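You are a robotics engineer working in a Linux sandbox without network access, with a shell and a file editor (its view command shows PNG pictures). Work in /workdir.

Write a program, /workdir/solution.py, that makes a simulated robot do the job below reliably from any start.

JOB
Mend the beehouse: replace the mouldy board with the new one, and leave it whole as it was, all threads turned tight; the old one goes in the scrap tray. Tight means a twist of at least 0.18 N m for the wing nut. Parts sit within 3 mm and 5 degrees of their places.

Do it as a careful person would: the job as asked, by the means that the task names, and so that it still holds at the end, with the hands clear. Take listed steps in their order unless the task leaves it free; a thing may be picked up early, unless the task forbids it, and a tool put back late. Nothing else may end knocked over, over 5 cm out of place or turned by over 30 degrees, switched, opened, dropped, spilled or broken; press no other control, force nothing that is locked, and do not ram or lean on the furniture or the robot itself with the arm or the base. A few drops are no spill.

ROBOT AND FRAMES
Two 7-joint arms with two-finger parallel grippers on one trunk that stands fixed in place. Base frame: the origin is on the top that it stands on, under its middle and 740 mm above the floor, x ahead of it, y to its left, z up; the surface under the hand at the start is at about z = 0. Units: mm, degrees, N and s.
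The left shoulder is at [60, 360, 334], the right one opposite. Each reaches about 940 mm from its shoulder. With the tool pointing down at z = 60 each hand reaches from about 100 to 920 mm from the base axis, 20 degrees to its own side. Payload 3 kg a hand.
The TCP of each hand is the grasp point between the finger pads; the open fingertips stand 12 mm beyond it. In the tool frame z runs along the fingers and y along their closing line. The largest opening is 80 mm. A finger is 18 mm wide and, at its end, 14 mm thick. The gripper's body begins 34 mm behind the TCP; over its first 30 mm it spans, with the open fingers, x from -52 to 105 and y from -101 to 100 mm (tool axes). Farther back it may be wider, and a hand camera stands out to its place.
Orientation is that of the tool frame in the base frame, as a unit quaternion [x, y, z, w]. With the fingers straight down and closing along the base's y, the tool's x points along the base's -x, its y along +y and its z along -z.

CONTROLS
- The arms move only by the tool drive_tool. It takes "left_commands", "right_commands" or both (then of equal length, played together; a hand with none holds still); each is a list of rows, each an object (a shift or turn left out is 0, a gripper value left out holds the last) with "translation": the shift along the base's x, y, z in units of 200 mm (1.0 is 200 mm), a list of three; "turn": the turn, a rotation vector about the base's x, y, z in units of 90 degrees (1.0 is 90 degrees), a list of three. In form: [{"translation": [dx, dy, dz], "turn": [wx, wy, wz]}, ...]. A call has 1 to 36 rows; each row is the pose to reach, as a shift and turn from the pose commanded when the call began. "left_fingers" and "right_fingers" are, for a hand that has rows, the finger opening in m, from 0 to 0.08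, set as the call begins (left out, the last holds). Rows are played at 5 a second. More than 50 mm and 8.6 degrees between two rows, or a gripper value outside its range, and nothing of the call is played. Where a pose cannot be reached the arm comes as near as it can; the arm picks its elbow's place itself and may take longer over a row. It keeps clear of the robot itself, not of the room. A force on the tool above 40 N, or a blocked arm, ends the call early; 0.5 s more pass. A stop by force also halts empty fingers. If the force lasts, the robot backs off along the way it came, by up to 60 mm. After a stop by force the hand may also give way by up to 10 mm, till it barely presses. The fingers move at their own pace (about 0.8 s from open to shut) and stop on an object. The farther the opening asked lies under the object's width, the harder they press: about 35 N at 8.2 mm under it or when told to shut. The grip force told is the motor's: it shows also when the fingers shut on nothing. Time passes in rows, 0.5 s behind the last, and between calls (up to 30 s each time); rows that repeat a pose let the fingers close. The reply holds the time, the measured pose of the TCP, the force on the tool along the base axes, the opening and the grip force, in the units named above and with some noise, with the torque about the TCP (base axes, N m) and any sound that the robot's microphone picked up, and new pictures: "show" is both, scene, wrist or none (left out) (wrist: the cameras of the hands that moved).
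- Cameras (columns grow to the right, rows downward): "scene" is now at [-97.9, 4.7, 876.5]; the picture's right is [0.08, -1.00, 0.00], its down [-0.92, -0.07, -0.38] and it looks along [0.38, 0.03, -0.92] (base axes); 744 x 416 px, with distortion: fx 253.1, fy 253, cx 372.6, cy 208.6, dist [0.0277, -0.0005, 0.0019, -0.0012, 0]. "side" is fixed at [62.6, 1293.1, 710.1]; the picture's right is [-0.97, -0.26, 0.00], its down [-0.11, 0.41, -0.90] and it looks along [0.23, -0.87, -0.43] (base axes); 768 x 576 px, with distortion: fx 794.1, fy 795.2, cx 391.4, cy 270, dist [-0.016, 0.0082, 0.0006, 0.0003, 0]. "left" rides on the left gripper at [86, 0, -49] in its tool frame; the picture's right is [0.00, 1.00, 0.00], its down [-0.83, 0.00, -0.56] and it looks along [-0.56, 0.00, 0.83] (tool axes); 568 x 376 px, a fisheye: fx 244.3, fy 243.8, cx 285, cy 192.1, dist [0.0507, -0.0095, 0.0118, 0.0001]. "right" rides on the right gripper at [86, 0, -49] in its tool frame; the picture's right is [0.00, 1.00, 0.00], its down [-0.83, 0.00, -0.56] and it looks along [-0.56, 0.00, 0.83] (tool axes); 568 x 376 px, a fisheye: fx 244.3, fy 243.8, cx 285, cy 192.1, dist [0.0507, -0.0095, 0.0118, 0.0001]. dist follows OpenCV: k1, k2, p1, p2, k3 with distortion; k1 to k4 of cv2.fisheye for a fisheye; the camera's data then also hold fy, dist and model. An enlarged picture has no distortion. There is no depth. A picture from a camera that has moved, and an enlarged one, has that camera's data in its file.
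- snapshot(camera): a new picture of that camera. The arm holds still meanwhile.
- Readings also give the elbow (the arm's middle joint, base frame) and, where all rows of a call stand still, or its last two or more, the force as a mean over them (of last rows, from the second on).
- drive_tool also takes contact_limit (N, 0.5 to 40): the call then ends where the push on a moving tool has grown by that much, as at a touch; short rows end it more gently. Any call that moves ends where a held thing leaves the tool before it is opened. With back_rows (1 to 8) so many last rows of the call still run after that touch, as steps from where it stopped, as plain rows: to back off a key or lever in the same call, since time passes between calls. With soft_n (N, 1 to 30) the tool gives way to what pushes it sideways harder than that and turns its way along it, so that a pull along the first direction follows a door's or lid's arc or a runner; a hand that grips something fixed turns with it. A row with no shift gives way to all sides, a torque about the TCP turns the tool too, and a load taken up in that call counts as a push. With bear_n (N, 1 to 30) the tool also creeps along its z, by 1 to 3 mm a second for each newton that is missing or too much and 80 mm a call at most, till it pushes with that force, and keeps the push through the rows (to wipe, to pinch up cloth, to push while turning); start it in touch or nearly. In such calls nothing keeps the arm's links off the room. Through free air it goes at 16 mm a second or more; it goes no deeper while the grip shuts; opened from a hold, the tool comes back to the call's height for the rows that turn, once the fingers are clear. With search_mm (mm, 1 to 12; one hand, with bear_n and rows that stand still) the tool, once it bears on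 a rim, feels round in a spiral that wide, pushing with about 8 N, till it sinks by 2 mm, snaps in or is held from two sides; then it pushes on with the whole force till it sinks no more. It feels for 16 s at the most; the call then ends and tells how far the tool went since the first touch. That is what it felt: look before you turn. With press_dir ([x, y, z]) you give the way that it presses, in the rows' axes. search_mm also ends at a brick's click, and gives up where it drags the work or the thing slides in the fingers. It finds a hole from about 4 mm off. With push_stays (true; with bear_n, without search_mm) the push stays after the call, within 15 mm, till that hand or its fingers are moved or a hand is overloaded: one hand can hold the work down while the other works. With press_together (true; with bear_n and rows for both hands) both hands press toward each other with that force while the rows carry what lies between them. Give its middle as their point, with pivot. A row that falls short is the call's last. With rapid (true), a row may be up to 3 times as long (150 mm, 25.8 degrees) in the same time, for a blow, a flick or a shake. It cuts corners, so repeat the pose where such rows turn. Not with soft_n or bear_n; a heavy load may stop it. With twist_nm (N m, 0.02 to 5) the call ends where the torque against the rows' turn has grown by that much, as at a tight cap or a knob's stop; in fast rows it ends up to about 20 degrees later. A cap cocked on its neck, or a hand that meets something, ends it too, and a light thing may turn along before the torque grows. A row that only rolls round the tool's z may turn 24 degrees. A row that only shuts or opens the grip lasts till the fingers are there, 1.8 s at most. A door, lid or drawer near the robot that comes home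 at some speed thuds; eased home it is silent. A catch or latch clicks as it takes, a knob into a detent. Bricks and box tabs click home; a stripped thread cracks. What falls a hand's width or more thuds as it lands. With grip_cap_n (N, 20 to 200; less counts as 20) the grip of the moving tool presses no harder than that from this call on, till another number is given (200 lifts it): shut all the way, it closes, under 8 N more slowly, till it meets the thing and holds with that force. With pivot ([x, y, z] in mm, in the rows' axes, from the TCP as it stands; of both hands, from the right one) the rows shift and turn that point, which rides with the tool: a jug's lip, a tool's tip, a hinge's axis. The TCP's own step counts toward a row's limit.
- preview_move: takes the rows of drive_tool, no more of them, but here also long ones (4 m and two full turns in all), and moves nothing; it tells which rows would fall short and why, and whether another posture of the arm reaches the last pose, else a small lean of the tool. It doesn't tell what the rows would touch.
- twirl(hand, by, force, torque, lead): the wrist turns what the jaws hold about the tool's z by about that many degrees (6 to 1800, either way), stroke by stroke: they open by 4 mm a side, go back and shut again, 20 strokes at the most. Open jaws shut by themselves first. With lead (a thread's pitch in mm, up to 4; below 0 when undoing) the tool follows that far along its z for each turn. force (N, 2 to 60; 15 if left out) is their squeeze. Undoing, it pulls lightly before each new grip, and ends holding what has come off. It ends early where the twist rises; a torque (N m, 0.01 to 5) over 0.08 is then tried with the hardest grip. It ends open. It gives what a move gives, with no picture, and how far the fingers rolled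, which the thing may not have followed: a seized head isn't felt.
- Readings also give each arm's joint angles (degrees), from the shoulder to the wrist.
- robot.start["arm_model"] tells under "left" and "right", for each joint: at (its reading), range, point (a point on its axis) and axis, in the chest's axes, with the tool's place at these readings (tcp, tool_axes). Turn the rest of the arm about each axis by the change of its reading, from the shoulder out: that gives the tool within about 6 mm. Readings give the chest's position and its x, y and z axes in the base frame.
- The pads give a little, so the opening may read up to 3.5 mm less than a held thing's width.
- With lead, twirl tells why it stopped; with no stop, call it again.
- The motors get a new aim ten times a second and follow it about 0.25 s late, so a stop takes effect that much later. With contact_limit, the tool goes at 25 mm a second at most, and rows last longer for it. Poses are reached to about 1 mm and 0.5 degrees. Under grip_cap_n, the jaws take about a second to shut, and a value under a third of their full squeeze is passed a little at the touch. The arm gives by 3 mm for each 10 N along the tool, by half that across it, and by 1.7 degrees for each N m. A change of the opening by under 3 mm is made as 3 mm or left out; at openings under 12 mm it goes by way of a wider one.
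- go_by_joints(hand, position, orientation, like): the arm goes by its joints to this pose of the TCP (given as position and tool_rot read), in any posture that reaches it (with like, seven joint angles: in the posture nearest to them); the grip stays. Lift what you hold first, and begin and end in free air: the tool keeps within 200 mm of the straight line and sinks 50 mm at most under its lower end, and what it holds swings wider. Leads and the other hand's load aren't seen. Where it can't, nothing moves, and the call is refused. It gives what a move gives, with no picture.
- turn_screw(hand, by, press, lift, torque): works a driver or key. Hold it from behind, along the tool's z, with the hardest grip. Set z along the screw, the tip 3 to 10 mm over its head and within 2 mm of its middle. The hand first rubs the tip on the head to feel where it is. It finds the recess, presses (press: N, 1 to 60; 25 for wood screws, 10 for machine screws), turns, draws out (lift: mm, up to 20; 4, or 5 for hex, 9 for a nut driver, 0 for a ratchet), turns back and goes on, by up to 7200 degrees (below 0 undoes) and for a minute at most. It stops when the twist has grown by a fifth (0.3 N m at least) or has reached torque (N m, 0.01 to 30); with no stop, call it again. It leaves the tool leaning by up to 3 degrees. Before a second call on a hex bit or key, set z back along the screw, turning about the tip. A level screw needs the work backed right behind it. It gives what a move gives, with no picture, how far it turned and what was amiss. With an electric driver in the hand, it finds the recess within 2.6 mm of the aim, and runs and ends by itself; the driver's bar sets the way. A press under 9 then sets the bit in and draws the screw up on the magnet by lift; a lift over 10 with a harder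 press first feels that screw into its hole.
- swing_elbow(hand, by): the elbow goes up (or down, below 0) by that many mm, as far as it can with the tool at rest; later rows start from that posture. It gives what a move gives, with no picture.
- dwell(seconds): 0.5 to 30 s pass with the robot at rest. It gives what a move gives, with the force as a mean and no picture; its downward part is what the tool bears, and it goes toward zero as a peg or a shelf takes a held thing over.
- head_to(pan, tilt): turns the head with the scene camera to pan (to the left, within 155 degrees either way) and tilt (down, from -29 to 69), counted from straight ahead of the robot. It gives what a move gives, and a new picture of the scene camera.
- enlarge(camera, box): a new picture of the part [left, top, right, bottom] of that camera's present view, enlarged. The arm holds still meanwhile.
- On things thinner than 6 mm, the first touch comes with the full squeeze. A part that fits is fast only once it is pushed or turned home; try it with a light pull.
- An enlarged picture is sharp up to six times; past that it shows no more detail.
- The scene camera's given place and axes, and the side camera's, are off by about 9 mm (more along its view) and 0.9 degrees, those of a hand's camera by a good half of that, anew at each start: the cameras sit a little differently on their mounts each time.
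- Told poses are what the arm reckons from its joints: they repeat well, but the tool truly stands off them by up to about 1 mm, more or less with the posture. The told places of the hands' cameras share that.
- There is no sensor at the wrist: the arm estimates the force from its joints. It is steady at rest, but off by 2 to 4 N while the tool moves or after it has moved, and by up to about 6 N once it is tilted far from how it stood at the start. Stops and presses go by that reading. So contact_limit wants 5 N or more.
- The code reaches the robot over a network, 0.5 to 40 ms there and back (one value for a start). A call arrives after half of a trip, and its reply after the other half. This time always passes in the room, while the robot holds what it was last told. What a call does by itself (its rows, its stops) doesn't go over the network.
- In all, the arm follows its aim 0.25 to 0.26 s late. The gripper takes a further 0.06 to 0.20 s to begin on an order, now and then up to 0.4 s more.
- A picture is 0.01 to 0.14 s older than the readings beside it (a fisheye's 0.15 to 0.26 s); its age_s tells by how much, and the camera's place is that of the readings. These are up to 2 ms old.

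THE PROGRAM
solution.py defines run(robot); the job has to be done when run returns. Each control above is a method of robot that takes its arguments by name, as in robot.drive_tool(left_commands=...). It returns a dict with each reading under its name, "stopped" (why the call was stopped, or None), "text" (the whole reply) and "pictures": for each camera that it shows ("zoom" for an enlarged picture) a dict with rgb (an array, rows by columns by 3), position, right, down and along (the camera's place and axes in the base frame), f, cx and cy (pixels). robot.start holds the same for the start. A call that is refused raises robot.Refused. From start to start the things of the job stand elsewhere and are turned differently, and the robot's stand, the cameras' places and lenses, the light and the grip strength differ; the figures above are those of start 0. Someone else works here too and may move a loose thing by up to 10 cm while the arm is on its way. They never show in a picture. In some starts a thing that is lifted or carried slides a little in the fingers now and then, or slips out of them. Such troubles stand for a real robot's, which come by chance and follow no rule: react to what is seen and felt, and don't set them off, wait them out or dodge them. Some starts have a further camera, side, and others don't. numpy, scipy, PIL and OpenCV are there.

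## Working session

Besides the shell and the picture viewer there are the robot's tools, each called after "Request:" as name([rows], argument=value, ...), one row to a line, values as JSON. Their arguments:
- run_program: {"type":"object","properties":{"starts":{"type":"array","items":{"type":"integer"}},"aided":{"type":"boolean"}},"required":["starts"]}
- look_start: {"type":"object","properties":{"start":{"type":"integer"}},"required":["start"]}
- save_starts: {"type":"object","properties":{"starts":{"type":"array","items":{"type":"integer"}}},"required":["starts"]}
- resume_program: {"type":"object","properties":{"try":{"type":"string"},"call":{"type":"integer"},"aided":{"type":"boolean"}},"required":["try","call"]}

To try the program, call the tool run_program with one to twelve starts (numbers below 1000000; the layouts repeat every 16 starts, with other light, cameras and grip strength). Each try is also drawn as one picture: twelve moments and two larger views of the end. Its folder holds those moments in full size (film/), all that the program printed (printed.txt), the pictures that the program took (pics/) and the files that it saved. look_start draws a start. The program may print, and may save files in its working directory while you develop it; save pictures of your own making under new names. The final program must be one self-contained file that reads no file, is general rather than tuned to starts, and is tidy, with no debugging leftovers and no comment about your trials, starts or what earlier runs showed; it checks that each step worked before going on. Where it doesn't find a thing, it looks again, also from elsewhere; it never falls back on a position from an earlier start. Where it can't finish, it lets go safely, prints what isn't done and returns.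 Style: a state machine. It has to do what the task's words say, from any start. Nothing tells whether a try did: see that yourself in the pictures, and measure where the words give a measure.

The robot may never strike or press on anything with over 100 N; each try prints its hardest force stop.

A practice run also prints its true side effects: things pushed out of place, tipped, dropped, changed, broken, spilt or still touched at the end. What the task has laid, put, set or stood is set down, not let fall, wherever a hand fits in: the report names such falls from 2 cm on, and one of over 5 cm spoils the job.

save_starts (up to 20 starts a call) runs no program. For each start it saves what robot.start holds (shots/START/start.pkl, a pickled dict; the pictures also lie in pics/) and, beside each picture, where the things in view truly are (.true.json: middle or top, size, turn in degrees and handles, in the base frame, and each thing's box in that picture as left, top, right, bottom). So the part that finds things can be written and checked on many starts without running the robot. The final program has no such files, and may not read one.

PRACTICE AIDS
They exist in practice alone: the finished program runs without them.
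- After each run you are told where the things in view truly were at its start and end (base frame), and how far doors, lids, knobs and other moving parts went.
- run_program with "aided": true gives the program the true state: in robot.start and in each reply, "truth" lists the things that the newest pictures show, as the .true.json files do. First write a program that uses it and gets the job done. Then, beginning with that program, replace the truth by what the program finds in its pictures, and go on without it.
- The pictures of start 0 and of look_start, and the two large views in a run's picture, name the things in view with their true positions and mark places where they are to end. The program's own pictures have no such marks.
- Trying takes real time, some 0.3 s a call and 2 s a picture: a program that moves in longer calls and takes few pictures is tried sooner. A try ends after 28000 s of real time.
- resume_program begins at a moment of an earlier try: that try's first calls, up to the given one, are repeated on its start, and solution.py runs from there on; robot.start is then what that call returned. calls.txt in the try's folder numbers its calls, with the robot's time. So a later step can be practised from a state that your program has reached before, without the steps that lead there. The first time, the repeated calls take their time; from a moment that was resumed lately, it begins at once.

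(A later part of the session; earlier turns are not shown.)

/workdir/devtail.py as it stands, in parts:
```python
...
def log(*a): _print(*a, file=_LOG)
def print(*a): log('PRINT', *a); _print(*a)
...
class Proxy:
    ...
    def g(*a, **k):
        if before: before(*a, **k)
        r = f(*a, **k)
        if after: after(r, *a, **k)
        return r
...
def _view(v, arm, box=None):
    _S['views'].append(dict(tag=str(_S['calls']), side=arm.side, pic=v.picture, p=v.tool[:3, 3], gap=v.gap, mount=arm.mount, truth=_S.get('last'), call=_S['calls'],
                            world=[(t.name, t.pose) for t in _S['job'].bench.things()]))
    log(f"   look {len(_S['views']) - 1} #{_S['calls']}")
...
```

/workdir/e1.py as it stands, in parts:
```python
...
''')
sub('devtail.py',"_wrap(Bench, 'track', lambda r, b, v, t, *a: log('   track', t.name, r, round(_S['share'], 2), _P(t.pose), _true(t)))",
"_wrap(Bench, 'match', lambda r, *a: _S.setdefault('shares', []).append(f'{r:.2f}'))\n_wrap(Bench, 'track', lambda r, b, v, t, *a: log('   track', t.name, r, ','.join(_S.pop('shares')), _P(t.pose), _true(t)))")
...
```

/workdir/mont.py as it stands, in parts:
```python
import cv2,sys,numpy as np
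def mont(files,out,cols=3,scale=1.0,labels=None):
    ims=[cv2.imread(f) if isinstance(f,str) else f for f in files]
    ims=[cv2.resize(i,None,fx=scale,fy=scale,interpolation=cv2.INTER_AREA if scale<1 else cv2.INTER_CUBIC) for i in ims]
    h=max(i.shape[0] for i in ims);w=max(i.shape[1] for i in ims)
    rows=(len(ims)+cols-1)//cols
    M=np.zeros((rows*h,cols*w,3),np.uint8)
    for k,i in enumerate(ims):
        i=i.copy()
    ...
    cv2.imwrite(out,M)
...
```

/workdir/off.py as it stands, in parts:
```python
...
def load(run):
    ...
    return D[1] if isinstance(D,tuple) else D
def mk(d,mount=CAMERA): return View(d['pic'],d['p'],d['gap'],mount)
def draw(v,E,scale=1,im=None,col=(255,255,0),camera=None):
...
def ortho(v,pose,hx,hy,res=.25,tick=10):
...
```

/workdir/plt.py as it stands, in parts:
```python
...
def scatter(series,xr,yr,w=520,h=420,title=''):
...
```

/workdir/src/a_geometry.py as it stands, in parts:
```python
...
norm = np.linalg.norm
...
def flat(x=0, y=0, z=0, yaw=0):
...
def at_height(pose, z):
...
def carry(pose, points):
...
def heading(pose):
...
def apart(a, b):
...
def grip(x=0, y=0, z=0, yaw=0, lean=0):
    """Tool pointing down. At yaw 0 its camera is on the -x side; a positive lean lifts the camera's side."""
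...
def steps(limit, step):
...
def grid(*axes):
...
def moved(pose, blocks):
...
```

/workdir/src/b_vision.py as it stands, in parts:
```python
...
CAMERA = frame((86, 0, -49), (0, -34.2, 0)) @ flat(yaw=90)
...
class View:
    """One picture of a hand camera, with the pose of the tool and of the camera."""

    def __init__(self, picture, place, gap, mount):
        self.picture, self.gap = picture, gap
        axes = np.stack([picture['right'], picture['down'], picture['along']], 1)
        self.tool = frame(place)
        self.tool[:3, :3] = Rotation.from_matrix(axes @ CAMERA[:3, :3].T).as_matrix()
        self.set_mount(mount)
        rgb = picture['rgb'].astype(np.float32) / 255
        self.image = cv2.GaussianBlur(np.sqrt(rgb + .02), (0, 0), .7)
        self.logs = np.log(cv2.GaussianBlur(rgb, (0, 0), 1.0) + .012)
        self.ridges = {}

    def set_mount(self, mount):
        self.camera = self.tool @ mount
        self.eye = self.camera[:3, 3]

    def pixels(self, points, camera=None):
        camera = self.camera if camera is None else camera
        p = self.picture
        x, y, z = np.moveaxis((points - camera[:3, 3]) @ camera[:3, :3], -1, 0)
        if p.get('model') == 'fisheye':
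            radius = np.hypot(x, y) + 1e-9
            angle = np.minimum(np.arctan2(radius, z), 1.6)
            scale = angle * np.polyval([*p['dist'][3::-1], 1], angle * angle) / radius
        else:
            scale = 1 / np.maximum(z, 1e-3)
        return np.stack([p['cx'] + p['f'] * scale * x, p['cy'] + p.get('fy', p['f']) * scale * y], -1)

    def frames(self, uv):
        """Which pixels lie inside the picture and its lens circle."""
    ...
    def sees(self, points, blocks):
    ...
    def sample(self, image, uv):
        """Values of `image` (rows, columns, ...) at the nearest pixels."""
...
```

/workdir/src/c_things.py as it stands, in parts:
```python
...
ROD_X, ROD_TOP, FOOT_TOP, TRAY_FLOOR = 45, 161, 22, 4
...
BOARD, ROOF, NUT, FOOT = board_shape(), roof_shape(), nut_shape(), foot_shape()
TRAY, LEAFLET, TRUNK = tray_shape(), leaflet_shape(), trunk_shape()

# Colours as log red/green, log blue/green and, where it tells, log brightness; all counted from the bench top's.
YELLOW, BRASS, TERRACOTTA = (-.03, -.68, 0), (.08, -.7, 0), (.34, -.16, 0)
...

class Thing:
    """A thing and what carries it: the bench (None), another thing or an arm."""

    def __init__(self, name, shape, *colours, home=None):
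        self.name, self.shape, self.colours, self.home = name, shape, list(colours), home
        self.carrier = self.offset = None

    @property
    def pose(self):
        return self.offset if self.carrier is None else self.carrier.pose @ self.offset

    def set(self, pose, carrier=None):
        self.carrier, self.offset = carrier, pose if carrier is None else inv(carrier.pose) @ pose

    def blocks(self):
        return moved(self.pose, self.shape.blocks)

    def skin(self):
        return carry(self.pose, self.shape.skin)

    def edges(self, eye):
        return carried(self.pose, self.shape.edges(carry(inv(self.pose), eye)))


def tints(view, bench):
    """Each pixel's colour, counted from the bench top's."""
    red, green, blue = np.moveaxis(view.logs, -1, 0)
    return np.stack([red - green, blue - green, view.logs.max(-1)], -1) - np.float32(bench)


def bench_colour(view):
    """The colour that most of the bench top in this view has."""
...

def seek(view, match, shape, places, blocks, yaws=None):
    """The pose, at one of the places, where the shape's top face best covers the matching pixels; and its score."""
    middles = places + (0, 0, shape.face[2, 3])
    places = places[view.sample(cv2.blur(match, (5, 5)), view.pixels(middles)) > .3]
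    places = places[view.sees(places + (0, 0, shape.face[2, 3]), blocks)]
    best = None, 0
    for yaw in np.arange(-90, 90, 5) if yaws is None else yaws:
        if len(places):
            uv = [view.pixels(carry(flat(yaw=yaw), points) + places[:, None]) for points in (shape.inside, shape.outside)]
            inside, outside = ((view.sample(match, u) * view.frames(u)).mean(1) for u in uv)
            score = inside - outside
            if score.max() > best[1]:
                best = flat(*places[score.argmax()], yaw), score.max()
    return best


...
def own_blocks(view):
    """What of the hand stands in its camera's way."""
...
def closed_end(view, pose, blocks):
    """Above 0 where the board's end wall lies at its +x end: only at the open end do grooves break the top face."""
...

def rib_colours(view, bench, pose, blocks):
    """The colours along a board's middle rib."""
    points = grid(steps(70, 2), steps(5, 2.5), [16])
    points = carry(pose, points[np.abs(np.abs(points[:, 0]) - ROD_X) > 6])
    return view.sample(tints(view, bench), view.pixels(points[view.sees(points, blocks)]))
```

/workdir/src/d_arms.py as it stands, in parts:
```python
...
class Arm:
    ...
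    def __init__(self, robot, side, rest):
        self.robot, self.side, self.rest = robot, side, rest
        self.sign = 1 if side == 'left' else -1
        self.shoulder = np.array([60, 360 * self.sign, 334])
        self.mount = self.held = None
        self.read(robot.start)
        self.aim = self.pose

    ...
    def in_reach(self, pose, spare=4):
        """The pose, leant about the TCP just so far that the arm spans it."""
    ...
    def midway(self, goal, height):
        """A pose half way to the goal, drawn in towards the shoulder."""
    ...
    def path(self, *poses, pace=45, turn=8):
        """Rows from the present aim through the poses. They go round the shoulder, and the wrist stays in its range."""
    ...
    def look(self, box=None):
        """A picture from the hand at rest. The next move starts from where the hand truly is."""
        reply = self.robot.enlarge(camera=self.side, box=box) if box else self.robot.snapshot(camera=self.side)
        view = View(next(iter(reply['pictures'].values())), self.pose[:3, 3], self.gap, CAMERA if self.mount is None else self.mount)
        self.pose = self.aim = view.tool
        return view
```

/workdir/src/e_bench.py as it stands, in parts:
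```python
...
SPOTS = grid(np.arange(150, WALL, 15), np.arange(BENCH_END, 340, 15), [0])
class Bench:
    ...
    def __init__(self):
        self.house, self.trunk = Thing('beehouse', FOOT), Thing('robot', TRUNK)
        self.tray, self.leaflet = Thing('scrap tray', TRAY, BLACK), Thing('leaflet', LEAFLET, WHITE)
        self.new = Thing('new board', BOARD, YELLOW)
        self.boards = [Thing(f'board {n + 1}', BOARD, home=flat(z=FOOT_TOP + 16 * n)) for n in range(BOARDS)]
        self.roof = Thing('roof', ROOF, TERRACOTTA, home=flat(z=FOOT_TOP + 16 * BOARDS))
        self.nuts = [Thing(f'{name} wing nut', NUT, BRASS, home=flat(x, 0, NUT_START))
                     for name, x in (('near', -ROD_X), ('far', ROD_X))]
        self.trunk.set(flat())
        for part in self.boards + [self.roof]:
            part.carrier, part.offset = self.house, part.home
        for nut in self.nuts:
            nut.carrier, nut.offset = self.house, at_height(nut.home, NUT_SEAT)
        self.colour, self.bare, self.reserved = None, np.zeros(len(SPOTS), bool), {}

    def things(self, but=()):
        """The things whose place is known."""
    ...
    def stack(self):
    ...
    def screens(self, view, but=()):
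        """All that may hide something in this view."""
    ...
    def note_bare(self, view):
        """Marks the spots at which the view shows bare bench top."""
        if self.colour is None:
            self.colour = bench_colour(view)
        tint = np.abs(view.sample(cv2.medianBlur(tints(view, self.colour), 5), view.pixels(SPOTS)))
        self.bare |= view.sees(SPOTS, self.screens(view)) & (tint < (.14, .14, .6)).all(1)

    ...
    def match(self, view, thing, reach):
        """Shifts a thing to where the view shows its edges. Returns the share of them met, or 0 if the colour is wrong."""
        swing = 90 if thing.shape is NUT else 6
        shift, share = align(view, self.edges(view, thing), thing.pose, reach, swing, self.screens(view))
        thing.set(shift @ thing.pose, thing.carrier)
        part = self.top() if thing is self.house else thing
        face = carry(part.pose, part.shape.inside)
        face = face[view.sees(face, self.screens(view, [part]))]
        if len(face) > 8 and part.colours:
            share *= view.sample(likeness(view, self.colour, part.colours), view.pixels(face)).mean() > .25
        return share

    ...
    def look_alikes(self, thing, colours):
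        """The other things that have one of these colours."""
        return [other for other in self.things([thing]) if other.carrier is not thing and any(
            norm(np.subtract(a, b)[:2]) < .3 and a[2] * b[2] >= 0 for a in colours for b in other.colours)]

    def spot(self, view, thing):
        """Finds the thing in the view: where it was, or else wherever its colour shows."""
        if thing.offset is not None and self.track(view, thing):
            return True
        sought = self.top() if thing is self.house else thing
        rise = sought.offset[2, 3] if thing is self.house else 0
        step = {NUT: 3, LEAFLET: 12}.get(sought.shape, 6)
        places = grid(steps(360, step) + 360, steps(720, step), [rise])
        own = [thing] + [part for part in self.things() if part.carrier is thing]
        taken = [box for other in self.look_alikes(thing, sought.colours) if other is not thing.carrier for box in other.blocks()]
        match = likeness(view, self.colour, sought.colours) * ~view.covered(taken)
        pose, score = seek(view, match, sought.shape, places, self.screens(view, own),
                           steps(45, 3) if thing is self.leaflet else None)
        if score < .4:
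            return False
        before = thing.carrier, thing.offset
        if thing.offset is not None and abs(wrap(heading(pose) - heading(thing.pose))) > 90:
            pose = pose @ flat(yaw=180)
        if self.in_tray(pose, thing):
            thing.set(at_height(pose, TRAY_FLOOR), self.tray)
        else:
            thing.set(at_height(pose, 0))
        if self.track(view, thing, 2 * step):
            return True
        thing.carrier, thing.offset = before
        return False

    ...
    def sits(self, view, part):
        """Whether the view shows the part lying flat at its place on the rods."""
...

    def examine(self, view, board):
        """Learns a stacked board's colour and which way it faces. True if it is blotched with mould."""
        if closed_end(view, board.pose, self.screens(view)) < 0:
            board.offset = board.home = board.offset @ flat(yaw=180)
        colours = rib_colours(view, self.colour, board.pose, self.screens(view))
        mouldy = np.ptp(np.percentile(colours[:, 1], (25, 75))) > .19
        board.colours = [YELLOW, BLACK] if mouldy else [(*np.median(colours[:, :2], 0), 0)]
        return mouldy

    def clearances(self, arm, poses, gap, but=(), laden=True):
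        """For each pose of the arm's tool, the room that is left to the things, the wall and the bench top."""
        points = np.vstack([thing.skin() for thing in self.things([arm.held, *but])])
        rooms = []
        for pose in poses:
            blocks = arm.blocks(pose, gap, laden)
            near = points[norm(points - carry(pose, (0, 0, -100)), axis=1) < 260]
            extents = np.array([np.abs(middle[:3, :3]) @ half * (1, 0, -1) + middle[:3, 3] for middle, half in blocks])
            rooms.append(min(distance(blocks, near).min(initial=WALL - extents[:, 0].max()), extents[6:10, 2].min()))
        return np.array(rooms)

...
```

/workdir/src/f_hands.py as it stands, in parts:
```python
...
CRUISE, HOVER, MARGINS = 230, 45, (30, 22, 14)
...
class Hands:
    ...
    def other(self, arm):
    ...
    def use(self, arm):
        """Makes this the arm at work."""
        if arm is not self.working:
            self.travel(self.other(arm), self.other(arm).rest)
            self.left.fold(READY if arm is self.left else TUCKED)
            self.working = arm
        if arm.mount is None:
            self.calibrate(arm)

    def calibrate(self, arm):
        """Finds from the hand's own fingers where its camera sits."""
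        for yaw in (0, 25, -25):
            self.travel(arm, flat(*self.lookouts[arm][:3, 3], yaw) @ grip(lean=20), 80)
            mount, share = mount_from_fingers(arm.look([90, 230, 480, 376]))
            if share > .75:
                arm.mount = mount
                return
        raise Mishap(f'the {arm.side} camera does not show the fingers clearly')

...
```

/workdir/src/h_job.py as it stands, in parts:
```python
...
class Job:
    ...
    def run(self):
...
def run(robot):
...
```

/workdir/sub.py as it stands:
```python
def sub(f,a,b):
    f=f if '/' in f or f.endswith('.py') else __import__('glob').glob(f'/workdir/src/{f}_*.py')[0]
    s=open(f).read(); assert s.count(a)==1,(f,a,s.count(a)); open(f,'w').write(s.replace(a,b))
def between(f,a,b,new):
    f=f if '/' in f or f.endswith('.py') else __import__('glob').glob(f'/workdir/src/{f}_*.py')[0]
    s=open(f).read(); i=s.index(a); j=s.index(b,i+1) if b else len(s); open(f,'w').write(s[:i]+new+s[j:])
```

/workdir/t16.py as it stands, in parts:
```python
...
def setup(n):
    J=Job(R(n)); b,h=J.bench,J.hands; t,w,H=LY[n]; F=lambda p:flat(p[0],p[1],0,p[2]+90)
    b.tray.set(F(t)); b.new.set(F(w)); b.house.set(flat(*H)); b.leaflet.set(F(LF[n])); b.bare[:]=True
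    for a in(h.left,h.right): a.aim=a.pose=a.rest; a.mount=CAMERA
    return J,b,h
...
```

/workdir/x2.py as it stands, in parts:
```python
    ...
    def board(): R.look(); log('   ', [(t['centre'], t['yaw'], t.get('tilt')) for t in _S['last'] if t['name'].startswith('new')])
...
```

View /workdir/v/a.png

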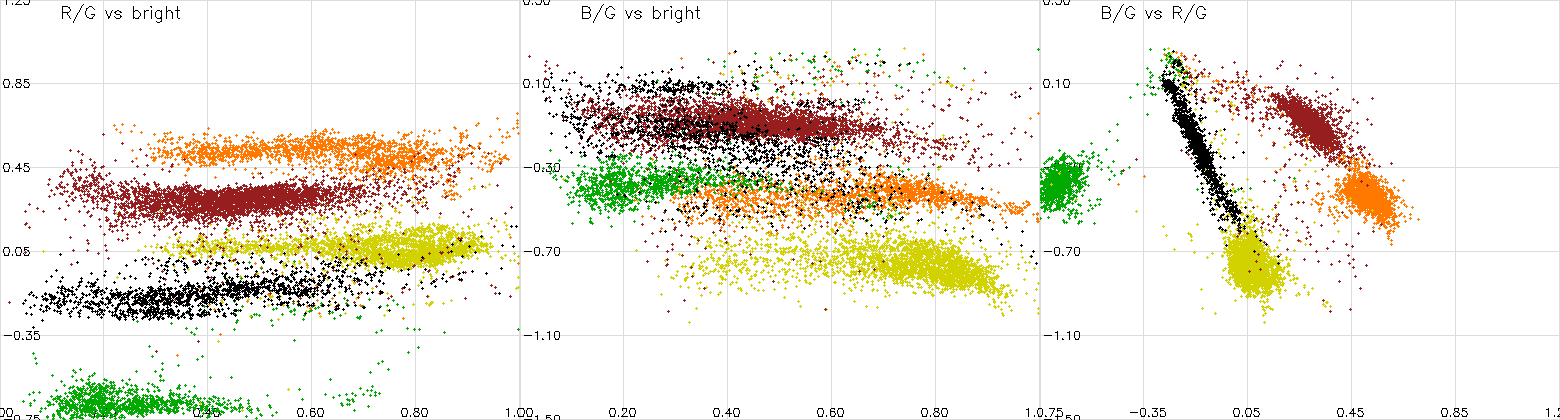

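```bash
cd /workdir && cat > e.py <<'E'
from sub import *
sub('b',"""        self.logs = np.log(cv2.GaussianBlur(rgb, (0, 0), 1.0) + .012)
""","""        soft = cv2.GaussianBlur(rgb, (0, 0), 1.0)
        self.logs = np.log(soft + .05) - .8 * np.log(1 - .6 * soft ** 3)  # undoes the camera's tone curve
""")
E
python e.py; cat >> off.py <<'E'
sh=lambda n:NUT if 'nut' in n else ROOF if n=='roof' else FOOT if n=='beehouse' else TRAY if 'tray' in n else BOARD if 'board' in n else LEAFLET if 'leaf' in n else TRUNK
TN={'board 6':'orange','board 5':'green','roof':'nest roof','board 4':'mouldy','board 3':'red','beehouse':'slate','near wing nut':'wing','far wing nut':'wing'}
def okay(d,n,tol=3):
    W=dict(d['world'])
    if n not in W: return False
    t=[t for t in d['truth'] or [] if t['name'].startswith(TN.get(n,n))]
    return any(norm(np.array(q.get('centre',q.get('top'))[:2])-W[n][:2,3])<tol for q in t)
E
cat > t29.py <<'E'
from off import *
from plt import scatter
from multiprocessing import Pool
def one(run):
    out=[]; D=load(run[5:]); col=None
    for k,d in enumerate(D):
        if d['mount'] is None or (k>8 and k%2): continue
        v=mk(d,d['mount'])
        if col is None: col=bench_colour(v)
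        W=dict(d['world']); 
        for n in W:
            if n in('robot','beehouse') or not (okay(d,n) or n=='leaflet'): continue
            bl=own_blocks(v)+[b for m in W if m!=n for b in moved(W[m],sh(m).blocks)]
            pts=carry(W[n],sh(n).inside); pts=pts[v.sees(pts,bl)]
            if len(pts)<30 or norm(v.eye-W[n][:3,3])>(520 if 'nut' not in n else 300): continue
            out.append((n,run,d['side'],k,v.sample(tints(v,col),v.pixels(pts))))
        bl=own_blocks(v)+[b for m in W for b in moved(W[m],sh(m).blocks)]
        pts=SPOTS[v.sees(SPOTS,bl)]
        if k>8 and len(pts): out.append(('bench',run,d['side'],k,v.sample(tints(v,col),v.pixels(pts[::20]))))
    return out
if __name__=='__main__':
    out=sum(Pool(6).map(one,sorted(glob.glob('runs/021*')+glob.glob('runs/019*'))),[]); pickle.dump(out,open('cols2.pkl','wb'))
E
nproc; time python t29.py; cat > t30.py <<'E'
import pickle,numpy as np,cv2
from plt import scatter
out=pickle.load(open('cols2.pkl','rb'))
def Q(n,side=None): 
    l=[o[4] for o in out if n in o[0] and side in(None,o[2])]; return np.vstack(l) if l else np.zeros((1,3))
for n in('bench','board 6','board 5','board 4','board 3','new','roof','nut','tray','leaflet'):
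    print(n,*[np.percentile(Q(n,s),(20,50,80),axis=0).T.round(2).tolist() for s in('right','left')])
r=lambda q:q[np.random.permutation(len(q))[:1500]]
G=[{'bench':(200,100,0),'board 6':(0,120,255),'board 5':(0,170,0),'new':(0,210,210),'roof':(30,30,150),'board 3':(0,0,255)},{'bench':(200,100,0),'nut':(0,170,210),'board 4':(0,0,0)}]
ims=[scatter([(*r(Q(n))[:,:2].T,c) for n,c in g.items()],(-1,1.5),(-1.25,.75)) for g in G]
ims.append(scatter([(*r(Q(n))[:,[2,1]].T,c) for n,c in {'bench':(200,100,0),'tray':(0,0,0),'leaflet':(200,0,200),'board 4':(0,170,0)}.items()],(-2.5,2.5),(-.75,.5),title='B/G vs light'))
cv2.imwrite('v/a.png',np.hstack(ims))
E
python t30.py
```

```text
2
bench [[-0.04, -0.02, -0.0], [-0.01, 0.01, 0.04], [-0.35, -0.11, 0.05]] [[-0.1, -0.09, -0.07], [0.06, 0.07, 0.09], [-0.36, -0.02, 0.08]]
board 6 [[0.44, 0.52, 0.62], [-0.43, -0.33, -0.16], [-0.62, -0.01, 0.44]] [[0.0, 0.0, 0.0], [0.0, 0.0, 0.0], [0.0, 0.0, 0.0]]
board 5 [[-0.73, -0.66, -0.57], [-0.4, -0.32, -0.18], [-1.6, -1.09, -0.48]] [[0.0, 0.0, 0.0], [0.0, 0.0, 0.0], [0.0, 0.0, 0.0]]
board 4 [[-0.2, -0.15, -0.09], [-0.32, -0.15, -0.01], [-0.96, -0.51, -0.1]] [[0.0, 0.0, 0.0], [0.0, 0.0, 0.0], [0.0, 0.0, 0.0]]
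board 3 [[0.58, 0.69, 0.77], [0.01, 0.04, 0.09], [-0.71, -0.19, 0.29]] [[0.0, 0.0, 0.0], [0.0, 0.0, 0.0], [0.0, 0.0, 0.0]]
new [[-0.0, 0.05, 0.1], [-0.81, -0.68, -0.52], [-0.29, 0.16, 0.63]] [[0.04, 0.1, 0.17], [-0.81, -0.68, -0.51], [-0.72, -0.2, 0.49]]
roof [[0.25, 0.31, 0.36], [-0.18, -0.11, -0.05], [-0.55, -0.17, 0.22]] [[0.22, 0.27, 0.31], [-0.15, -0.07, -0.03], [-0.07, 0.47, 0.69]]
nut [[-0.0, 0.1, 0.26], [-0.69, -0.46, -0.07], [-0.71, -0.2, 0.23]] [[0.0, 0.0, 0.0], [0.0, 0.0, 0.0], [0.0, 0.0, 0.0]]
tray [[-0.24, -0.21, -0.16], [-0.08, 0.17, 0.2], [-1.5, -0.95, -0.51]] [[0.0, 0.0, 0.0], [0.0, 0.0, 0.0], [0.0, 0.0, 0.0]]
leaflet [[-0.22, -0.22, -0.21], [0.12, 0.13, 0.14], [0.72, 0.9, 0.99]] [[0.0, 0.0, 0.0], [0.0, 0.0, 0.0], [0.0, 0.0, 0.0]]
real	0m59.092s
user	1m43.018s
sys	0m8.662s
```

View /workdir/v/a.png

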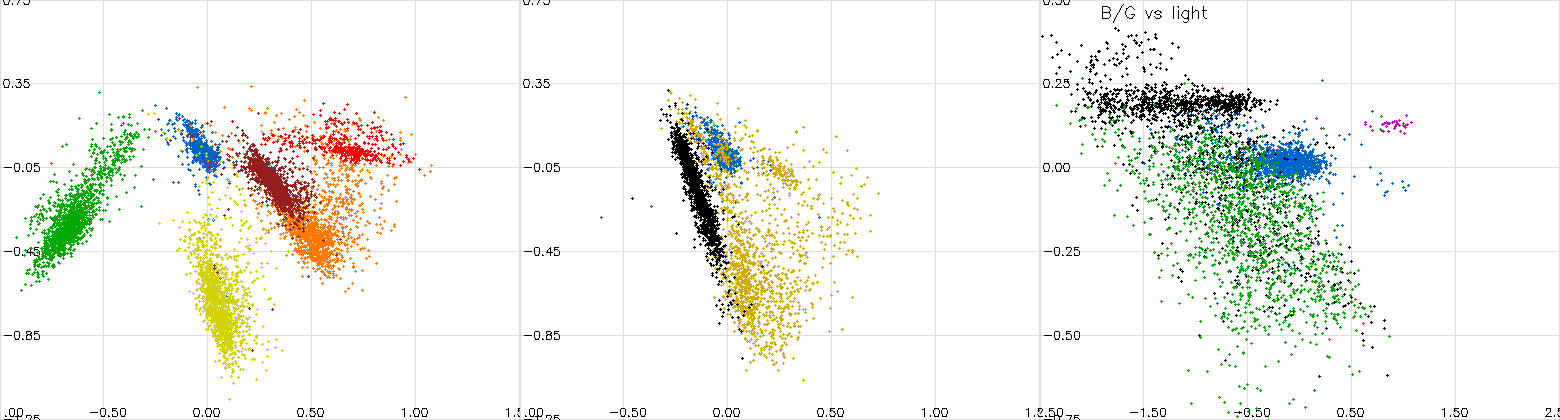

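```bash
cd /workdir && cat > e.py <<'E'
from sub import *
sub('b','''    """One picture of a hand camera, with the pose of the tool and of the camera."""

    def __init__(self, picture, place, gap, mount):''','''    """One picture of a hand camera, with the pose of the tool and of the camera.

    Its tints are log red/green, log blue/green and log brightness, counted from `tone`, the bench top's.
    """

    def __init__(self, picture, place, gap, mount, tone=0):''')
sub('b','''        self.set_mount(mount)
''','''        self.camera = self.tool @ mount
        self.eye = self.camera[:3, 3]
''')
between('b','        self.ridges = {}\n\n    def set_mount','    def pixels','''        red, green, blue = np.moveaxis(self.logs, -1, 0)
        self.tints = np.stack([red - green, blue - green, self.logs.max(-1)], -1) - np.float32(tone)
        self.ridges = {}

''')
between('c','# Colours as','class Thing','''# Tints; the brightness is given only where it tells.
YELLOW, BRASS, TERRACOTTA = (.05, -.72, 0), (.12, -.62, 0), (.3, -.11, 0)
BLACK, WHITE = (-.21, .18, -.8), (-.22, .13, .8)


''')
between('c','def tints(','def seek(','''def bench_tone(view):
    """The tint that most of the bench top in this view has."""
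    uv = view.pixels(grid(steps(240, 15) + 380, steps(450, 15), [0]))
    tints = view.sample(view.tints, uv[view.frames(uv)])
    return np.median(tints[tints[:, 0] > np.median(tints[:, 0])], 0)


def likeness(tints, colours):
    """0 to 1 for each tint: how well it matches one of the colours."""
    best = np.zeros(tints.shape[:-1], np.float32)
    for *hue, light in colours:
        size = norm(hue)
        along, across = (tints[..., :2] @ np.float32(axis / size) for axis in (np.array(hue), np.array([-hue[1], hue[0]])))
        match = np.clip((along / size - .35) / .3, 0, 1) * np.exp(-(across / (.08 + .27 * np.abs(along))) ** 4)
        if light:
            match *= np.clip(tints[..., 2] / light * 3 + .2, 0, 1)
        best = np.maximum(best, match)
    return best


''')
sub('c','def rib_colours(view, bench, pose, blocks):\n    """The colours','def rib_tints(view, pose, blocks):\n    """The tints')
sub('c','view.sample(tints(view, bench), view.pixels(points[view','view.sample(view.tints, view.pixels(points[view')
sub('d','self.mount = self.held = None','self.mount, self.tone, self.held = CAMERA, None, None')
sub('d','''        view = View(next(iter(reply['pictures'].values())), self.pose[:3, 3], self.gap, CAMERA if self.mount is None else self.mount)
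''','''        picture = next(iter(reply['pictures'].values()))
        view = View(picture, self.pose[:3, 3], self.gap, self.mount, 0 if self.tone is None else self.tone)
''')
sub('e','self.colour, self.bare, self.reserved = None, np.zeros(len(SPOTS), bool), {}','self.bare, self.reserved = np.zeros(len(SPOTS), bool), {}')
sub('e','''        if self.colour is None:
            self.colour = bench_colour(view)
        tint = np.abs(view.sample(cv2.medianBlur(tints(view, self.colour), 5), view.pixels(SPOTS)))
        self.bare |= view.sees(SPOTS, self.screens(view)) & (tint < (.14, .14, .6)).all(1)''','''        tints = np.abs(view.sample(cv2.medianBlur(view.tints, 5), view.pixels(SPOTS)))
        self.bare |= view.sees(SPOTS, self.screens(view)) & (tints < (.13, .13, .8)).all(1)''')
sub('e','view.sample(likeness(view, self.colour, part.colours), view.pixels(face)).mean() > .25','likeness(view.sample(view.tints, view.pixels(face)), part.colours).mean() > .2')
between('e','        return [other for other in self.things([thing]) if other.carrier','    def spot','''        return [other for other in self.things([thing]) if other.colours and other.carrier is not thing
                and likeness(np.array(other.colours), colours).max() > .15]

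''')
sub('e','likeness(view, self.colour, sought.colours)','likeness(view.tints, sought.colours)')
between('e','    def examine','    def clearances','''    def examine(self, view, board):
        """Learns a stacked board's colour and which way it faces. True if it is blotched with mould."""
        tints = rib_tints(view, board.pose, self.screens(view))
        low, middle, high = tints[np.argsort(tints[:, 1])][np.multiply(len(tints), (.25, .5, .75)).astype(int)] * (1, 1, 0)
        mouldy = high[1] - low[1] > .19
        board.colours = [low, middle, high] if mouldy else [np.median(tints, 0) * (1, 1, 0)]
        if not mouldy and closed_end(view, board.pose, self.screens(view)) < -.2:
            board.offset = board.home = board.offset @ flat(yaw=180)
        return mouldy

''')
sub('f','        if arm.mount is None:\n','        if arm.tone is None:\n')
sub('f','''"""Finds from the hand's own fingers where its camera sits."""''','''"""Finds from the hand's own fingers where its camera sits, and from the bench top how it sees colours."""''')
sub('f','''                arm.mount = mount
''','''                arm.mount = mount
                arm.tone = bench_tone(arm.look())
''')
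sub('devtail.py',"mount=arm.mount, truth","mount=arm.mount, tone=arm.tone, truth")
sub('off.py',"def mk(d,mount=CAMERA): return View(d['pic'],d['p'],d['gap'],mount)","""def mk(d,mount=None,tone=None):
    mount=mount if mount is not None else d['mount'] if d.get('mount') is not None else CAMERA
    tone=tone if tone is not None else d['tone'] if d.get('tone') is not None else 0
    return View(d['pic'],d['p'],d['gap'],mount,tone)
def tones(D):
    T={}
    for d in D:
        if d['side'] not in T and d['mount'] is not None and d['pic'].get('model')=='fisheye' and d['p'][2]>300: T[d['side']]=d['tone'] if d.get('tone') is not None else bench_tone(mk(d,tone=0))
    for d in D:
        if d.get('tone') is None: d['tone']=T.get(d['side'],T['right'])
    return D""")
sub('t16.py','a.mount=CAMERA','a.tone=0')
E
python e.py; cat > t31.py <<'E'
from off import *
for run in sorted(glob.glob('runs/021*')+glob.glob('runs/019*')+glob.glob('runs/016*')):
    D=tones(load(run[5:])); out={}
    for k,d in enumerate(D):
        W=dict(d['world'])
        if d['mount'] is None or 'beehouse' not in W or d['gap']<79 or abs(d['p'][2]-210)>2: continue
        v=mk(d); bl=own_blocks(v)+[b for m in W for b in moved(W[m],sh(m).blocks)]
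        top=max([n for n in W if ('board' in n or n=='roof') and apart(W[n],W['beehouse'])<5],key=lambda n:W[n][2,3])
        if top=='roof' or top in out: continue
        t=rib_tints(v,W[top],bl); p=W[top] if abs(heading(W[top]))<90 else W[top]@flat(yaw=180)
        out[top]=f"{np.ptp(np.percentile(t[:,1],(25,75))):.2f} {np.median(t,0)[:2]} e{closed_end(v,p,bl):.2f}"
    print(run[5:],out)
E
python t31.py
```

```text
016_start1 {'board 6': '0.06 [ 0.53 -0.41] e1.83', 'board 5': '0.04 [-0.68 -0.35] e1.22', 'board 4': '0.30 [-0.19 -0.08] e0.09', 'board 3': '0.03 [0.75 0.02] e1.43'}
016_start11 {'board 6': '0.05 [ 0.51 -0.39] e1.93', 'board 5': '0.03 [-0.67 -0.34] e1.34', 'board 4': '0.28 [-0.19 -0.08] e0.29', 'board 3': '0.03 [0.7  0.02] e1.51'}
016_start13 {'board 6': '0.05 [ 0.57 -0.43] e1.91', 'board 5': '0.03 [-0.68 -0.36] e1.54', 'board 4': '0.28 [-0.18 -0.08] e0.63', 'board 3': '0.03 [0.72 0.02] e1.64'}
016_start9 {'board 6': '0.06 [ 0.54 -0.41] e1.86', 'board 5': '0.03 [-0.67 -0.36] e1.58', 'board 4': '0.29 [-0.17 -0.1 ] e1.02', 'board 3': '0.03 [0.73 0.01] e1.48'}
019_start1 {}
019_start11 {'board 6': '0.05 [ 0.55 -0.4 ] e1.92', 'board 5': '0.03 [-0.67 -0.34] e1.73', 'board 4': '0.29 [-0.19 -0.08] e0.45', 'board 3': '0.03 [0.74 0.02] e1.53'}
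019_start15 {'board 6': '0.05 [ 0.59 -0.41] e2.01', 'board 5': '0.03 [-0.66 -0.36] e2.06', 'board 4': '0.30 [-0.17 -0.1 ] e0.58', 'board 3': '0.02 [0.74 0.01] e1.84'}
019_start6 {'board 6': '0.05 [ 0.52 -0.38] e2.36', 'board 5': '0.03 [-0.67 -0.33] e2.10', 'board 4': '0.27 [-0.19 -0.06] e0.94', 'board 3': '0.03 [0.68 0.05] e1.61'}
019_start9 {'board 6': '0.06 [ 0.55 -0.42] e1.71', 'board 5': '0.03 [-0.67 -0.36] e1.40', 'board 4': '0.29 [-0.17 -0.1 ] e0.85', 'board 3': '0.03 [0.74 0.01] e1.51'}
021_start16 {'board 6': '0.06 [ 0.38 -0.33] e3.15', 'board 5': '0.05 [-0.7  -0.37] e2.95', 'board 4': '0.27 [-0.19 -0.11] e2.14', 'board 3': '0.03 [0.81 0.02] e3.14'}
021_start17 {'board 6': '0.08 [ 0.47 -0.32] e1.71', 'board 5': '0.19 [-0.73 -0.26] e1.33', 'board 4': '0.23 [-0.19 -0.07] e0.41', 'board 3': '0.13 [0.68 0.09] e1.23'}
021_start18 {'board 6': '0.05 [ 0.56 -0.41] e1.68', 'board 5': '0.03 [-0.67 -0.35] e1.30', 'board 4': '0.29 [-0.18 -0.09] e0.71', 'board 3': '0.03 [0.7  0.01] e1.44'}
021_start19 {'board 6': '0.06 [ 0.48 -0.39] e1.71', 'board 5': '0.04 [-0.68 -0.33] e1.60', 'board 4': '0.28 [-0.19 -0.07] e0.58', 'board 3': '0.03 [0.73 0.03] e1.55'}
021_start20 {'board 6': '0.09 [ 0.34 -0.39] e1.69'}
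021_start21 {'board 6': '0.06 [ 0.6  -0.41] e1.86'}
021_start23 {'board 6': '0.05 [ 0.45 -0.39] e1.41', 'board 5': '0.04 [-0.67 -0.34] e1.25', 'board 4': '0.27 [-0.19 -0.08] e0.60', 'board 3': '0.03 [0.69 0.02] e1.14'}
021_start24 {'board 6': '0.08 [ 0.52 -0.4 ] e1.58', 'board 5': '0.05 [-0.7  -0.34] e1.14', 'board 4': '0.29 [-0.2  -0.06] e-0.06', 'board 3': '0.03 [0.77 0.02] e1.11'}
021_start25 {'board 6': '0.05 [ 0.49 -0.41] e1.39', 'board 5': '0.04 [-0.69 -0.35] e1.23', 'board 4': '0.31 [-0.19 -0.07] e0.36', 'board 3': '0.02 [0.69 0.03] e1.35'}
021_start26 {'board 6': '0.06 [ 0.52 -0.44] e1.60', 'board 5': '0.04 [-0.66 -0.37] e1.49', 'board 4': '0.28 [-0.17 -0.1 ] e0.23', 'board 3': '0.03 [0.73 0.  ] e1.46'}
021_start28 {'board 6': '0.06 [ 0.54 -0.4 ] e1.53', 'board 5': '0.03 [-0.67 -0.34] e1.45', 'board 4': '0.28 [-0.18 -0.08] e0.38', 'board 3': '0.02 [0.73 0.02] e1.60'}
021_start30 {}
```

```bash
cd /workdir && grep -B8 examine runs/021_start17/log.txt | grep -E "look|examine|track" | cut -c1-140; cat > t32.py <<'E'
from off import *
ims=[]
for run in('021_start17','021_start16','021_start24'):
    D=tones(load(run)); out={}; row=[]
    for k,d in enumerate(D):
        W=dict(d['world'])
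        if d['mount'] is None or 'beehouse' not in W or d['gap']<79 or abs(d['p'][2]-210)>2: continue
        top=max([n for n in W if ('board' in n or n=='roof') and apart(W[n],W['beehouse'])<5],key=lambda n:W[n][2,3])
        if top=='roof' or top in out: continue
        out[top]=1; row.append(ortho(mk(d),W[top]@flat(z=16),85,35,.45,500))
    ims.append(np.hstack(row[:4]))
cv2.imwrite('v/a.png',np.vstack(ims))
E
python t32.py
```

```text
   look 16 #116
   track roof True 0.97 [376.0 40.7 0.0 60.0] err[-0.0 -0.3 0.0 -0.0] tilt0
   look 17 #119
   track beehouse True 0.86 [233.2 168.1 0.0 0.4] err[-0.8 -0.9 -70.0 0.4] tilt0
   examine board 6 False [[0.33, -0.38, 0.0]]
   track board 6 True 0.99 [360.5 -335.0 0.0 -30.2] err[-0.5 -0.0 0.0 -0.2] tilt0
   look 22 #138
   track beehouse True 0.79 [233.7 168.3 0.0 0.3] err[-0.3 -0.7 -70.0 0.3] tilt0
   examine board 5 False [[-0.71, -0.31, 0.0]]
   track board 5 True 0.98 [465.1 -200.3 0.0 60.0] err[0.1 -0.3 0.0 0.0] tilt0
   look 27 #155
   track beehouse True 0.78 [233.6 168.0 0.0 0.5] err[-0.4 -1.0 -70.0 0.5] tilt0
   examine board 4 True [[-0.03, -0.68, 0.0], [-0.2, 0.19, -0.7]]
   look 31 #169
   track board 4 True 0.85 [293.8 -127.3 4.0 148.1] err[-0.2 0.7 0.0 0.1] tilt0
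   look 32 #172
   track beehouse True 0.89 [234.0 168.2 0.0 0.2] err[0.0 -0.8 -70.0 0.2] tilt0
   examine board 3 False [[0.59, 0.03, 0.0]]
```

View /workdir/v/a.png

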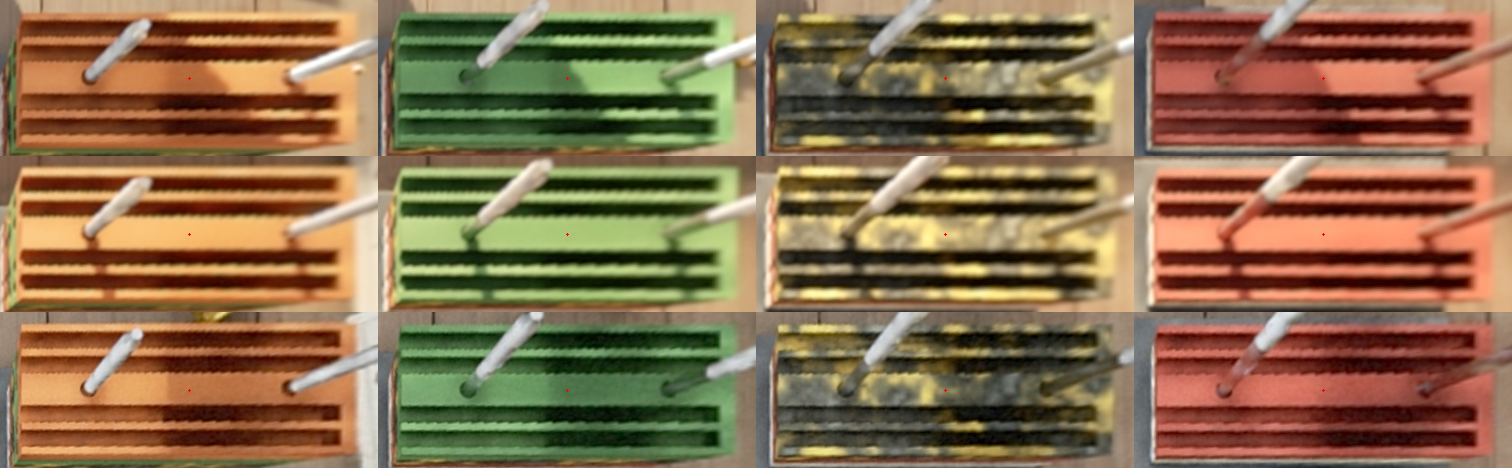

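```bash
cd /workdir && cat > e.py <<'E'
from sub import *
between('c','def rib_tints',None,'''def rib_tints(view, pose, blocks, shift=0):
    """The tints along a board's middle rib; with `shift`, at points that much further along."""
    points = grid(steps(66, 2), steps(5, 2.5), [16])
    points = points[np.abs(np.abs(points[:, 0]) - ROD_X) > 10]
    points = points[view.sees(carry(pose, points), blocks)]
    return view.sample(view.tints, view.pixels(carry(pose @ flat(shift), points)))
''')
between('e','        tints = rib_tints(view, board.pose','        if not mouldy and','''        tints, before, after = (rib_tints(view, board.pose, self.screens(view), shift) for shift in (0, -4, 4))
        mouldy = np.median(norm((before - after)[:, :2], axis=1)) > .11
        thirds = np.array_split(tints[np.argsort(tints[:, 1])], 3 if mouldy else 1)
        board.colours = [np.median(share, 0) * (1, 1, 0) for share in thirds]
''')
sub('t31.py',"{np.ptp(np.percentile(t[:,1],(25,75))):.2f} {np.median(t,0)[:2]} e{closed_end(v,p,bl):.2f}","{np.median(norm((rib_tints(v,W[top],bl,-4)-rib_tints(v,W[top],bl,4))[:,:2],axis=1)):.3f}")
sub('t31.py',"print(run[5:],out)","print(run[5:],*out.values(),end=' | ')")
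E
python e.py; python t31.py
```

```text
016_start1 0.024 0.024 0.128 0.025 | 016_start11 0.021 0.016 0.119 0.020 | 016_start13 0.026 0.025 0.125 0.030 | 016_start9 0.018 0.017 0.124 0.021 | 019_start1 | 019_start11 0.020 0.018 0.129 0.023 | 019_start15 0.020 0.018 0.125 0.022 | 019_start6 0.020 0.021 0.114 0.021 | 019_start9 0.019 0.017 0.130 0.023 | 021_start16 0.019 0.020 0.125 0.024 | 021_start17 0.024 0.028 0.102 0.028 | 021_start18 0.020 0.019 0.135 0.019 | 021_start19 0.036 0.031 0.126 0.032 | 021_start20 0.025 | 021_start21 0.024 | 021_start23 0.031 0.027 0.116 0.027 | 021_start24 0.025 0.025 0.128 0.032 | 021_start25 0.020 0.022 0.129 0.017 | 021_start26 0.026 0.023 0.127 0.026 | 021_start28 0.018 0.018 0.123 0.021 | 021_start30 | 
```

```bash
cd /workdir && cat > e.py <<'E'
from sub import *
sub('e','axis=1)) > .11','axis=1)) > .065')
sub('e','''            board.offset = board.home = board.offset @ flat(yaw=180)
''','''            for part in self.stack():
                part.offset = part.home = part.home @ flat(yaw=180)
''')
sub('e','''"""Learns a stacked board's colour and which way it faces. True if it is blotched with mould."""''','''"""Learns the top board's colour and which way it and those under it face. True if it is blotched with mould."""''')
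E
python e.py; grep -n -B14 -m1 "PRINT Mishap" runs/021_start21/log.txt | cut -c1-200; echo; grep -n -B12 -A6 -m1 "PRINT Mishap" runs/021_start30/log.txt | cut -c1-260;  echo; grep -n -B12 -m1 "PRINT Mishap" runs/021_start24/log.txt | cut -c1-260; ls runs/021_start21 runs/021_start24 | tr '\n' ' '; cat >> off.py <<'E'
class FakeRobot:
    def preview_move(s,**k): return {'text':''}
    class Refused(Exception): pass
    def go_by_joints(s,**k): raise s.Refused()
def job(run,call):
    G=globals()
    class U(pickle.Unpickler):
        def persistent_load(s,k): return FakeRobot() if k=='robot' else G[k]
    J=U(open(f'/workdir/runs/{run}/job_{call}.pkl','rb')).load(); return J,J.bench,J.hands
P=lambda p:f'({p[0,3]:.0f},{p[1,3]:.0f},{p[2,3]:.0f} y{heading(p):.0f} t{np.degrees(np.arccos(np.clip(abs(p[2,2]),0,1))):.0f})'
E
```

```text
204-   hold board 6 [-12.4  -0.   15.6] err[0.1 -0.1 0.5 0.1] tilt3
205-> set_down right 
206-#155 315.5 r n22 [605.4 -280.4 60.0] -45 F[-0 -1 0] T0.11 g57.1 j[35 30 -24 126 23 26 38]  
207-   look 25 #156
208-   fit [-0.6 -0.  -2.8] [0.  3.1 0. ] 0.87
209-   hold board 6 [-11.6  -0.   18.4] err[-0.5 0.4 1.2 -0.1] tilt3
210-#157 318.7 r n10 [606.1 -280.9 17.8] -45 F[1 -0 1] T0.07 g57.1 j[34 37 -22 125 25 19 38] row 10 (right changed by as much as was asked; the 
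211-   lower 0.7
212-#158 320.6 r n6 [605.3 -281.1 62.5] -45 F[-0 1 0] T0.03 g69.2 j[38 30 -26 128 21 23 40]  
213-   look 26 #159
214-   end 2.07
215-   track board 6 True 1.00 [614.7 -290.8 0.0 -44.8] err[-0.3 -0.8 0.0 0.2] tilt0
216-== unstack at call 159
217-> view_house
218:PRINT Mishap: the right hand has no free way

26-#15 fold [-27.5, 1.0, -27.9, 89.7, 0.7, 89.4, -0.5]
27-#17 35.1 l n12 [329.7 480.2 400.2] 0 F[-0 0 2] T0.04 g80.0 j[-10 -36 -7 140 -10 95 -14]  
28-   look 3 #18
29-   mount [ 0.3 -3.  -2.1] 0.95
30-   preview left hand would fall short: row 22 (row 22: joint 7 at its end (1 is at the shoulder); short by 18.0 mm and 3.0 degrees; another posture of the arm reaches the last pose)
31-> seize left new board 
32-   preview left hand would fall short: row 22 (row 22: joint 7 at its end (1 is at the shoulder); short by 18.0 mm and 3.0 degrees; another posture of the arm reaches the last pose)
33-#23 49.9 l n26 [321.5 422.9 58.2] -151 F[1 -1 1] T-0.03 g69.0 j[90 -4 -110 172 -18 15 -152]  
34-   look 4 #24
35-   end 0.8
36-   track new board True 0.98 [288.3 402.3 0.0 28.7] err[-0.7 0.3 0.0 -0.3] tilt0
37-#25 51.9 l n2 [321.1 423.1 58.1] -151 F[-0 -0 1] T-0.07 g69.0 j[88 -5 -108 172 -21 15 -150] row 1 (left hand): the arm was blocked (arm near t 
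38:PRINT Mishap: the left hand was stopped in row 1 (left hand): the arm was blocked (arm near the robot's body); the commanded pose is now the measured one
39-== recover at call 25
40-> clear left
41-#26 56.9 l n21 [321.3 423.4 230.2] -151 F[0 -0 1] T0.00 g80.0 j[28 -52 -46 167 -35 68 -135]  
42-== fetch at call 26
43-   reserved new board[285.0 55.0 0.0 75.0] roof[420.0 -170.0 0.0 75.0] board 6[375.0 -335.0 0.0 150.0] board 5[555.0 -155.0 0.0 75.0] near wing nut[150.0 100.0 0.0 -0.0] far wing nut[390.0 55.0 0.0 165.0]
44-> seize left new board 

145-#116 259.8 r n4 [281.2 168.8 168.0] 90 F[-2 2 -1] T-0.05 g14.1 j[65 17 2 122 -1 41 -23]  
146-#117 260.7 r n2 [281.2 168.8 168.0] 90 F[-0 4 -8] T-0.02 g14.1 j[65 17 2 122 -1 41 -22]  
147-#118 261.4 r n1 [281.2 168.8 168.0] 90 F[-2 1 -1] T-0.02 g14.1 j[65 17 2 122 -1 41 -22]  
148-   fast True 154.0
149-#119 262.9 r n5 [280.9 168.9 168.0] -156 F[-0 1 -0] T0.07 g14.1 j[50 18 18 122 -9 41 -131]  
150-#120 263.8 r n2 [280.7 168.6 171.5] -156 F[0 1 -1] T0.07 g14.1 j[50 18 18 122 -8 42 -131]  
151-   fast False 154.32
152-#121 265.6 r n6 [280.4 168.2 199.3] -156 F[-2 -1 -1] T0.06 g14.1 j[49 15 19 121 -7 45 -132]  
153-   look 15 #122
154-   hold far wing nut [ 0.  -0.  16.5] err[0.4 -0.8 -2.2 0.3] tilt0
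155-> set_down right 
156-#124 268.3 r n33 [337.7 101.9 231.0] 134 F[-1 -1 -0] T-0.09 g0.0 j[46 6 13 128 -2 47 -74] row 11 (right hand): the held thing left the tool; heard: thud
157:PRINT Mishap: the right hand was stopped in row 11 (right hand): the held thing left the tool; the commanded pose is now the measured one
runs/021_start21: calls.txt data.pkl film film.png job_0.pkl job_12.pkl job_128.pkl job_142.pkl job_159.pkl job_160.pkl job_33.pkl job_82.pkl log.txt pics printed.txt solution.py  runs/021_start24: calls.txt data.pkl film film.png job_0.pkl job_12.pkl job_124.pkl job_130.pkl job_144.pkl job_161.pkl job_178.pkl job_181.pkl job_202.pkl job_221.pkl job_236.pkl job_244.pkl job_263.pkl job_288.pkl job_307.pkl job_33.pkl job_459.pkl job_463.pkl job_470.pkl job_82.pkl log.txt pics printed.txt solution.py 
```

```bash
cd /workdir && cat > t33.py <<'E'
from off import *
J,b,h=job('021_start21',159); arm=h.right
print(P(arm.aim),P(b.leaflet.pose),P(b.house.pose))
goal=b.house.pose@grip(-12.7,-55,210)
up=[arm.in_reach(at_height(arm.aim,CRUISE))]
for poses in([goal],up+[goal],up+[arm.midway(goal,250),goal]):
    rows=arm.path(*poses,pace=14); r=b.clearances(arm,rows,80); print(r.round(0)); print(P(rows[r.argmin()]))
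E
python t33.py
```

```text
(605,-281,62 y-45 t5) (572,47,0 y6 t0) (285,169,0 y0 t0)
[ 9.  3.  0.  0.  0.  0.  0.  0.  0.  0.  0.  0.  0.  0.  0.  0.  0.  0.  7. 13. 22. 30. 40. 49. 60. 69. 80. 90. 92. 83. 76. 70. 64. 52. 42. 34. 31. 30. 31. 37. 47. 42.]
(596,-243,73 y-41 t5)
[ 22.  22.  22.  22.  22.  22.  22.  22.  22.  22.  22.  22.  24.  15.   3.   0.   0.   0.   0.   0.   0.   2.   2.  12.  12.  20.  23.  29.  36.  44.  51.  59.  66.  74.  83.  92. 101.
 109. 118. 119. 106.  93.  81.  69.  59.  52.  47.  44.  42.  44.  50.  42.]
(592,-228,228 y-40 t5)
[ 22.  22.  22.  22.  22.  22.  22.  22.  22.  22.  22.  22.  24.  14.   1.   2.   4.   9.  10.  20.  27.  36.  46.  54.  63.  71.  81.  91. 100. 110. 120. 130. 140. 151. 152. 155. 158.
 161. 164. 169. 175. 137. 128. 118. 107.  96.  86.  76.  68.  60.  54.  51.  51.  42.]
(582,-247,233 y-42 t5)
```

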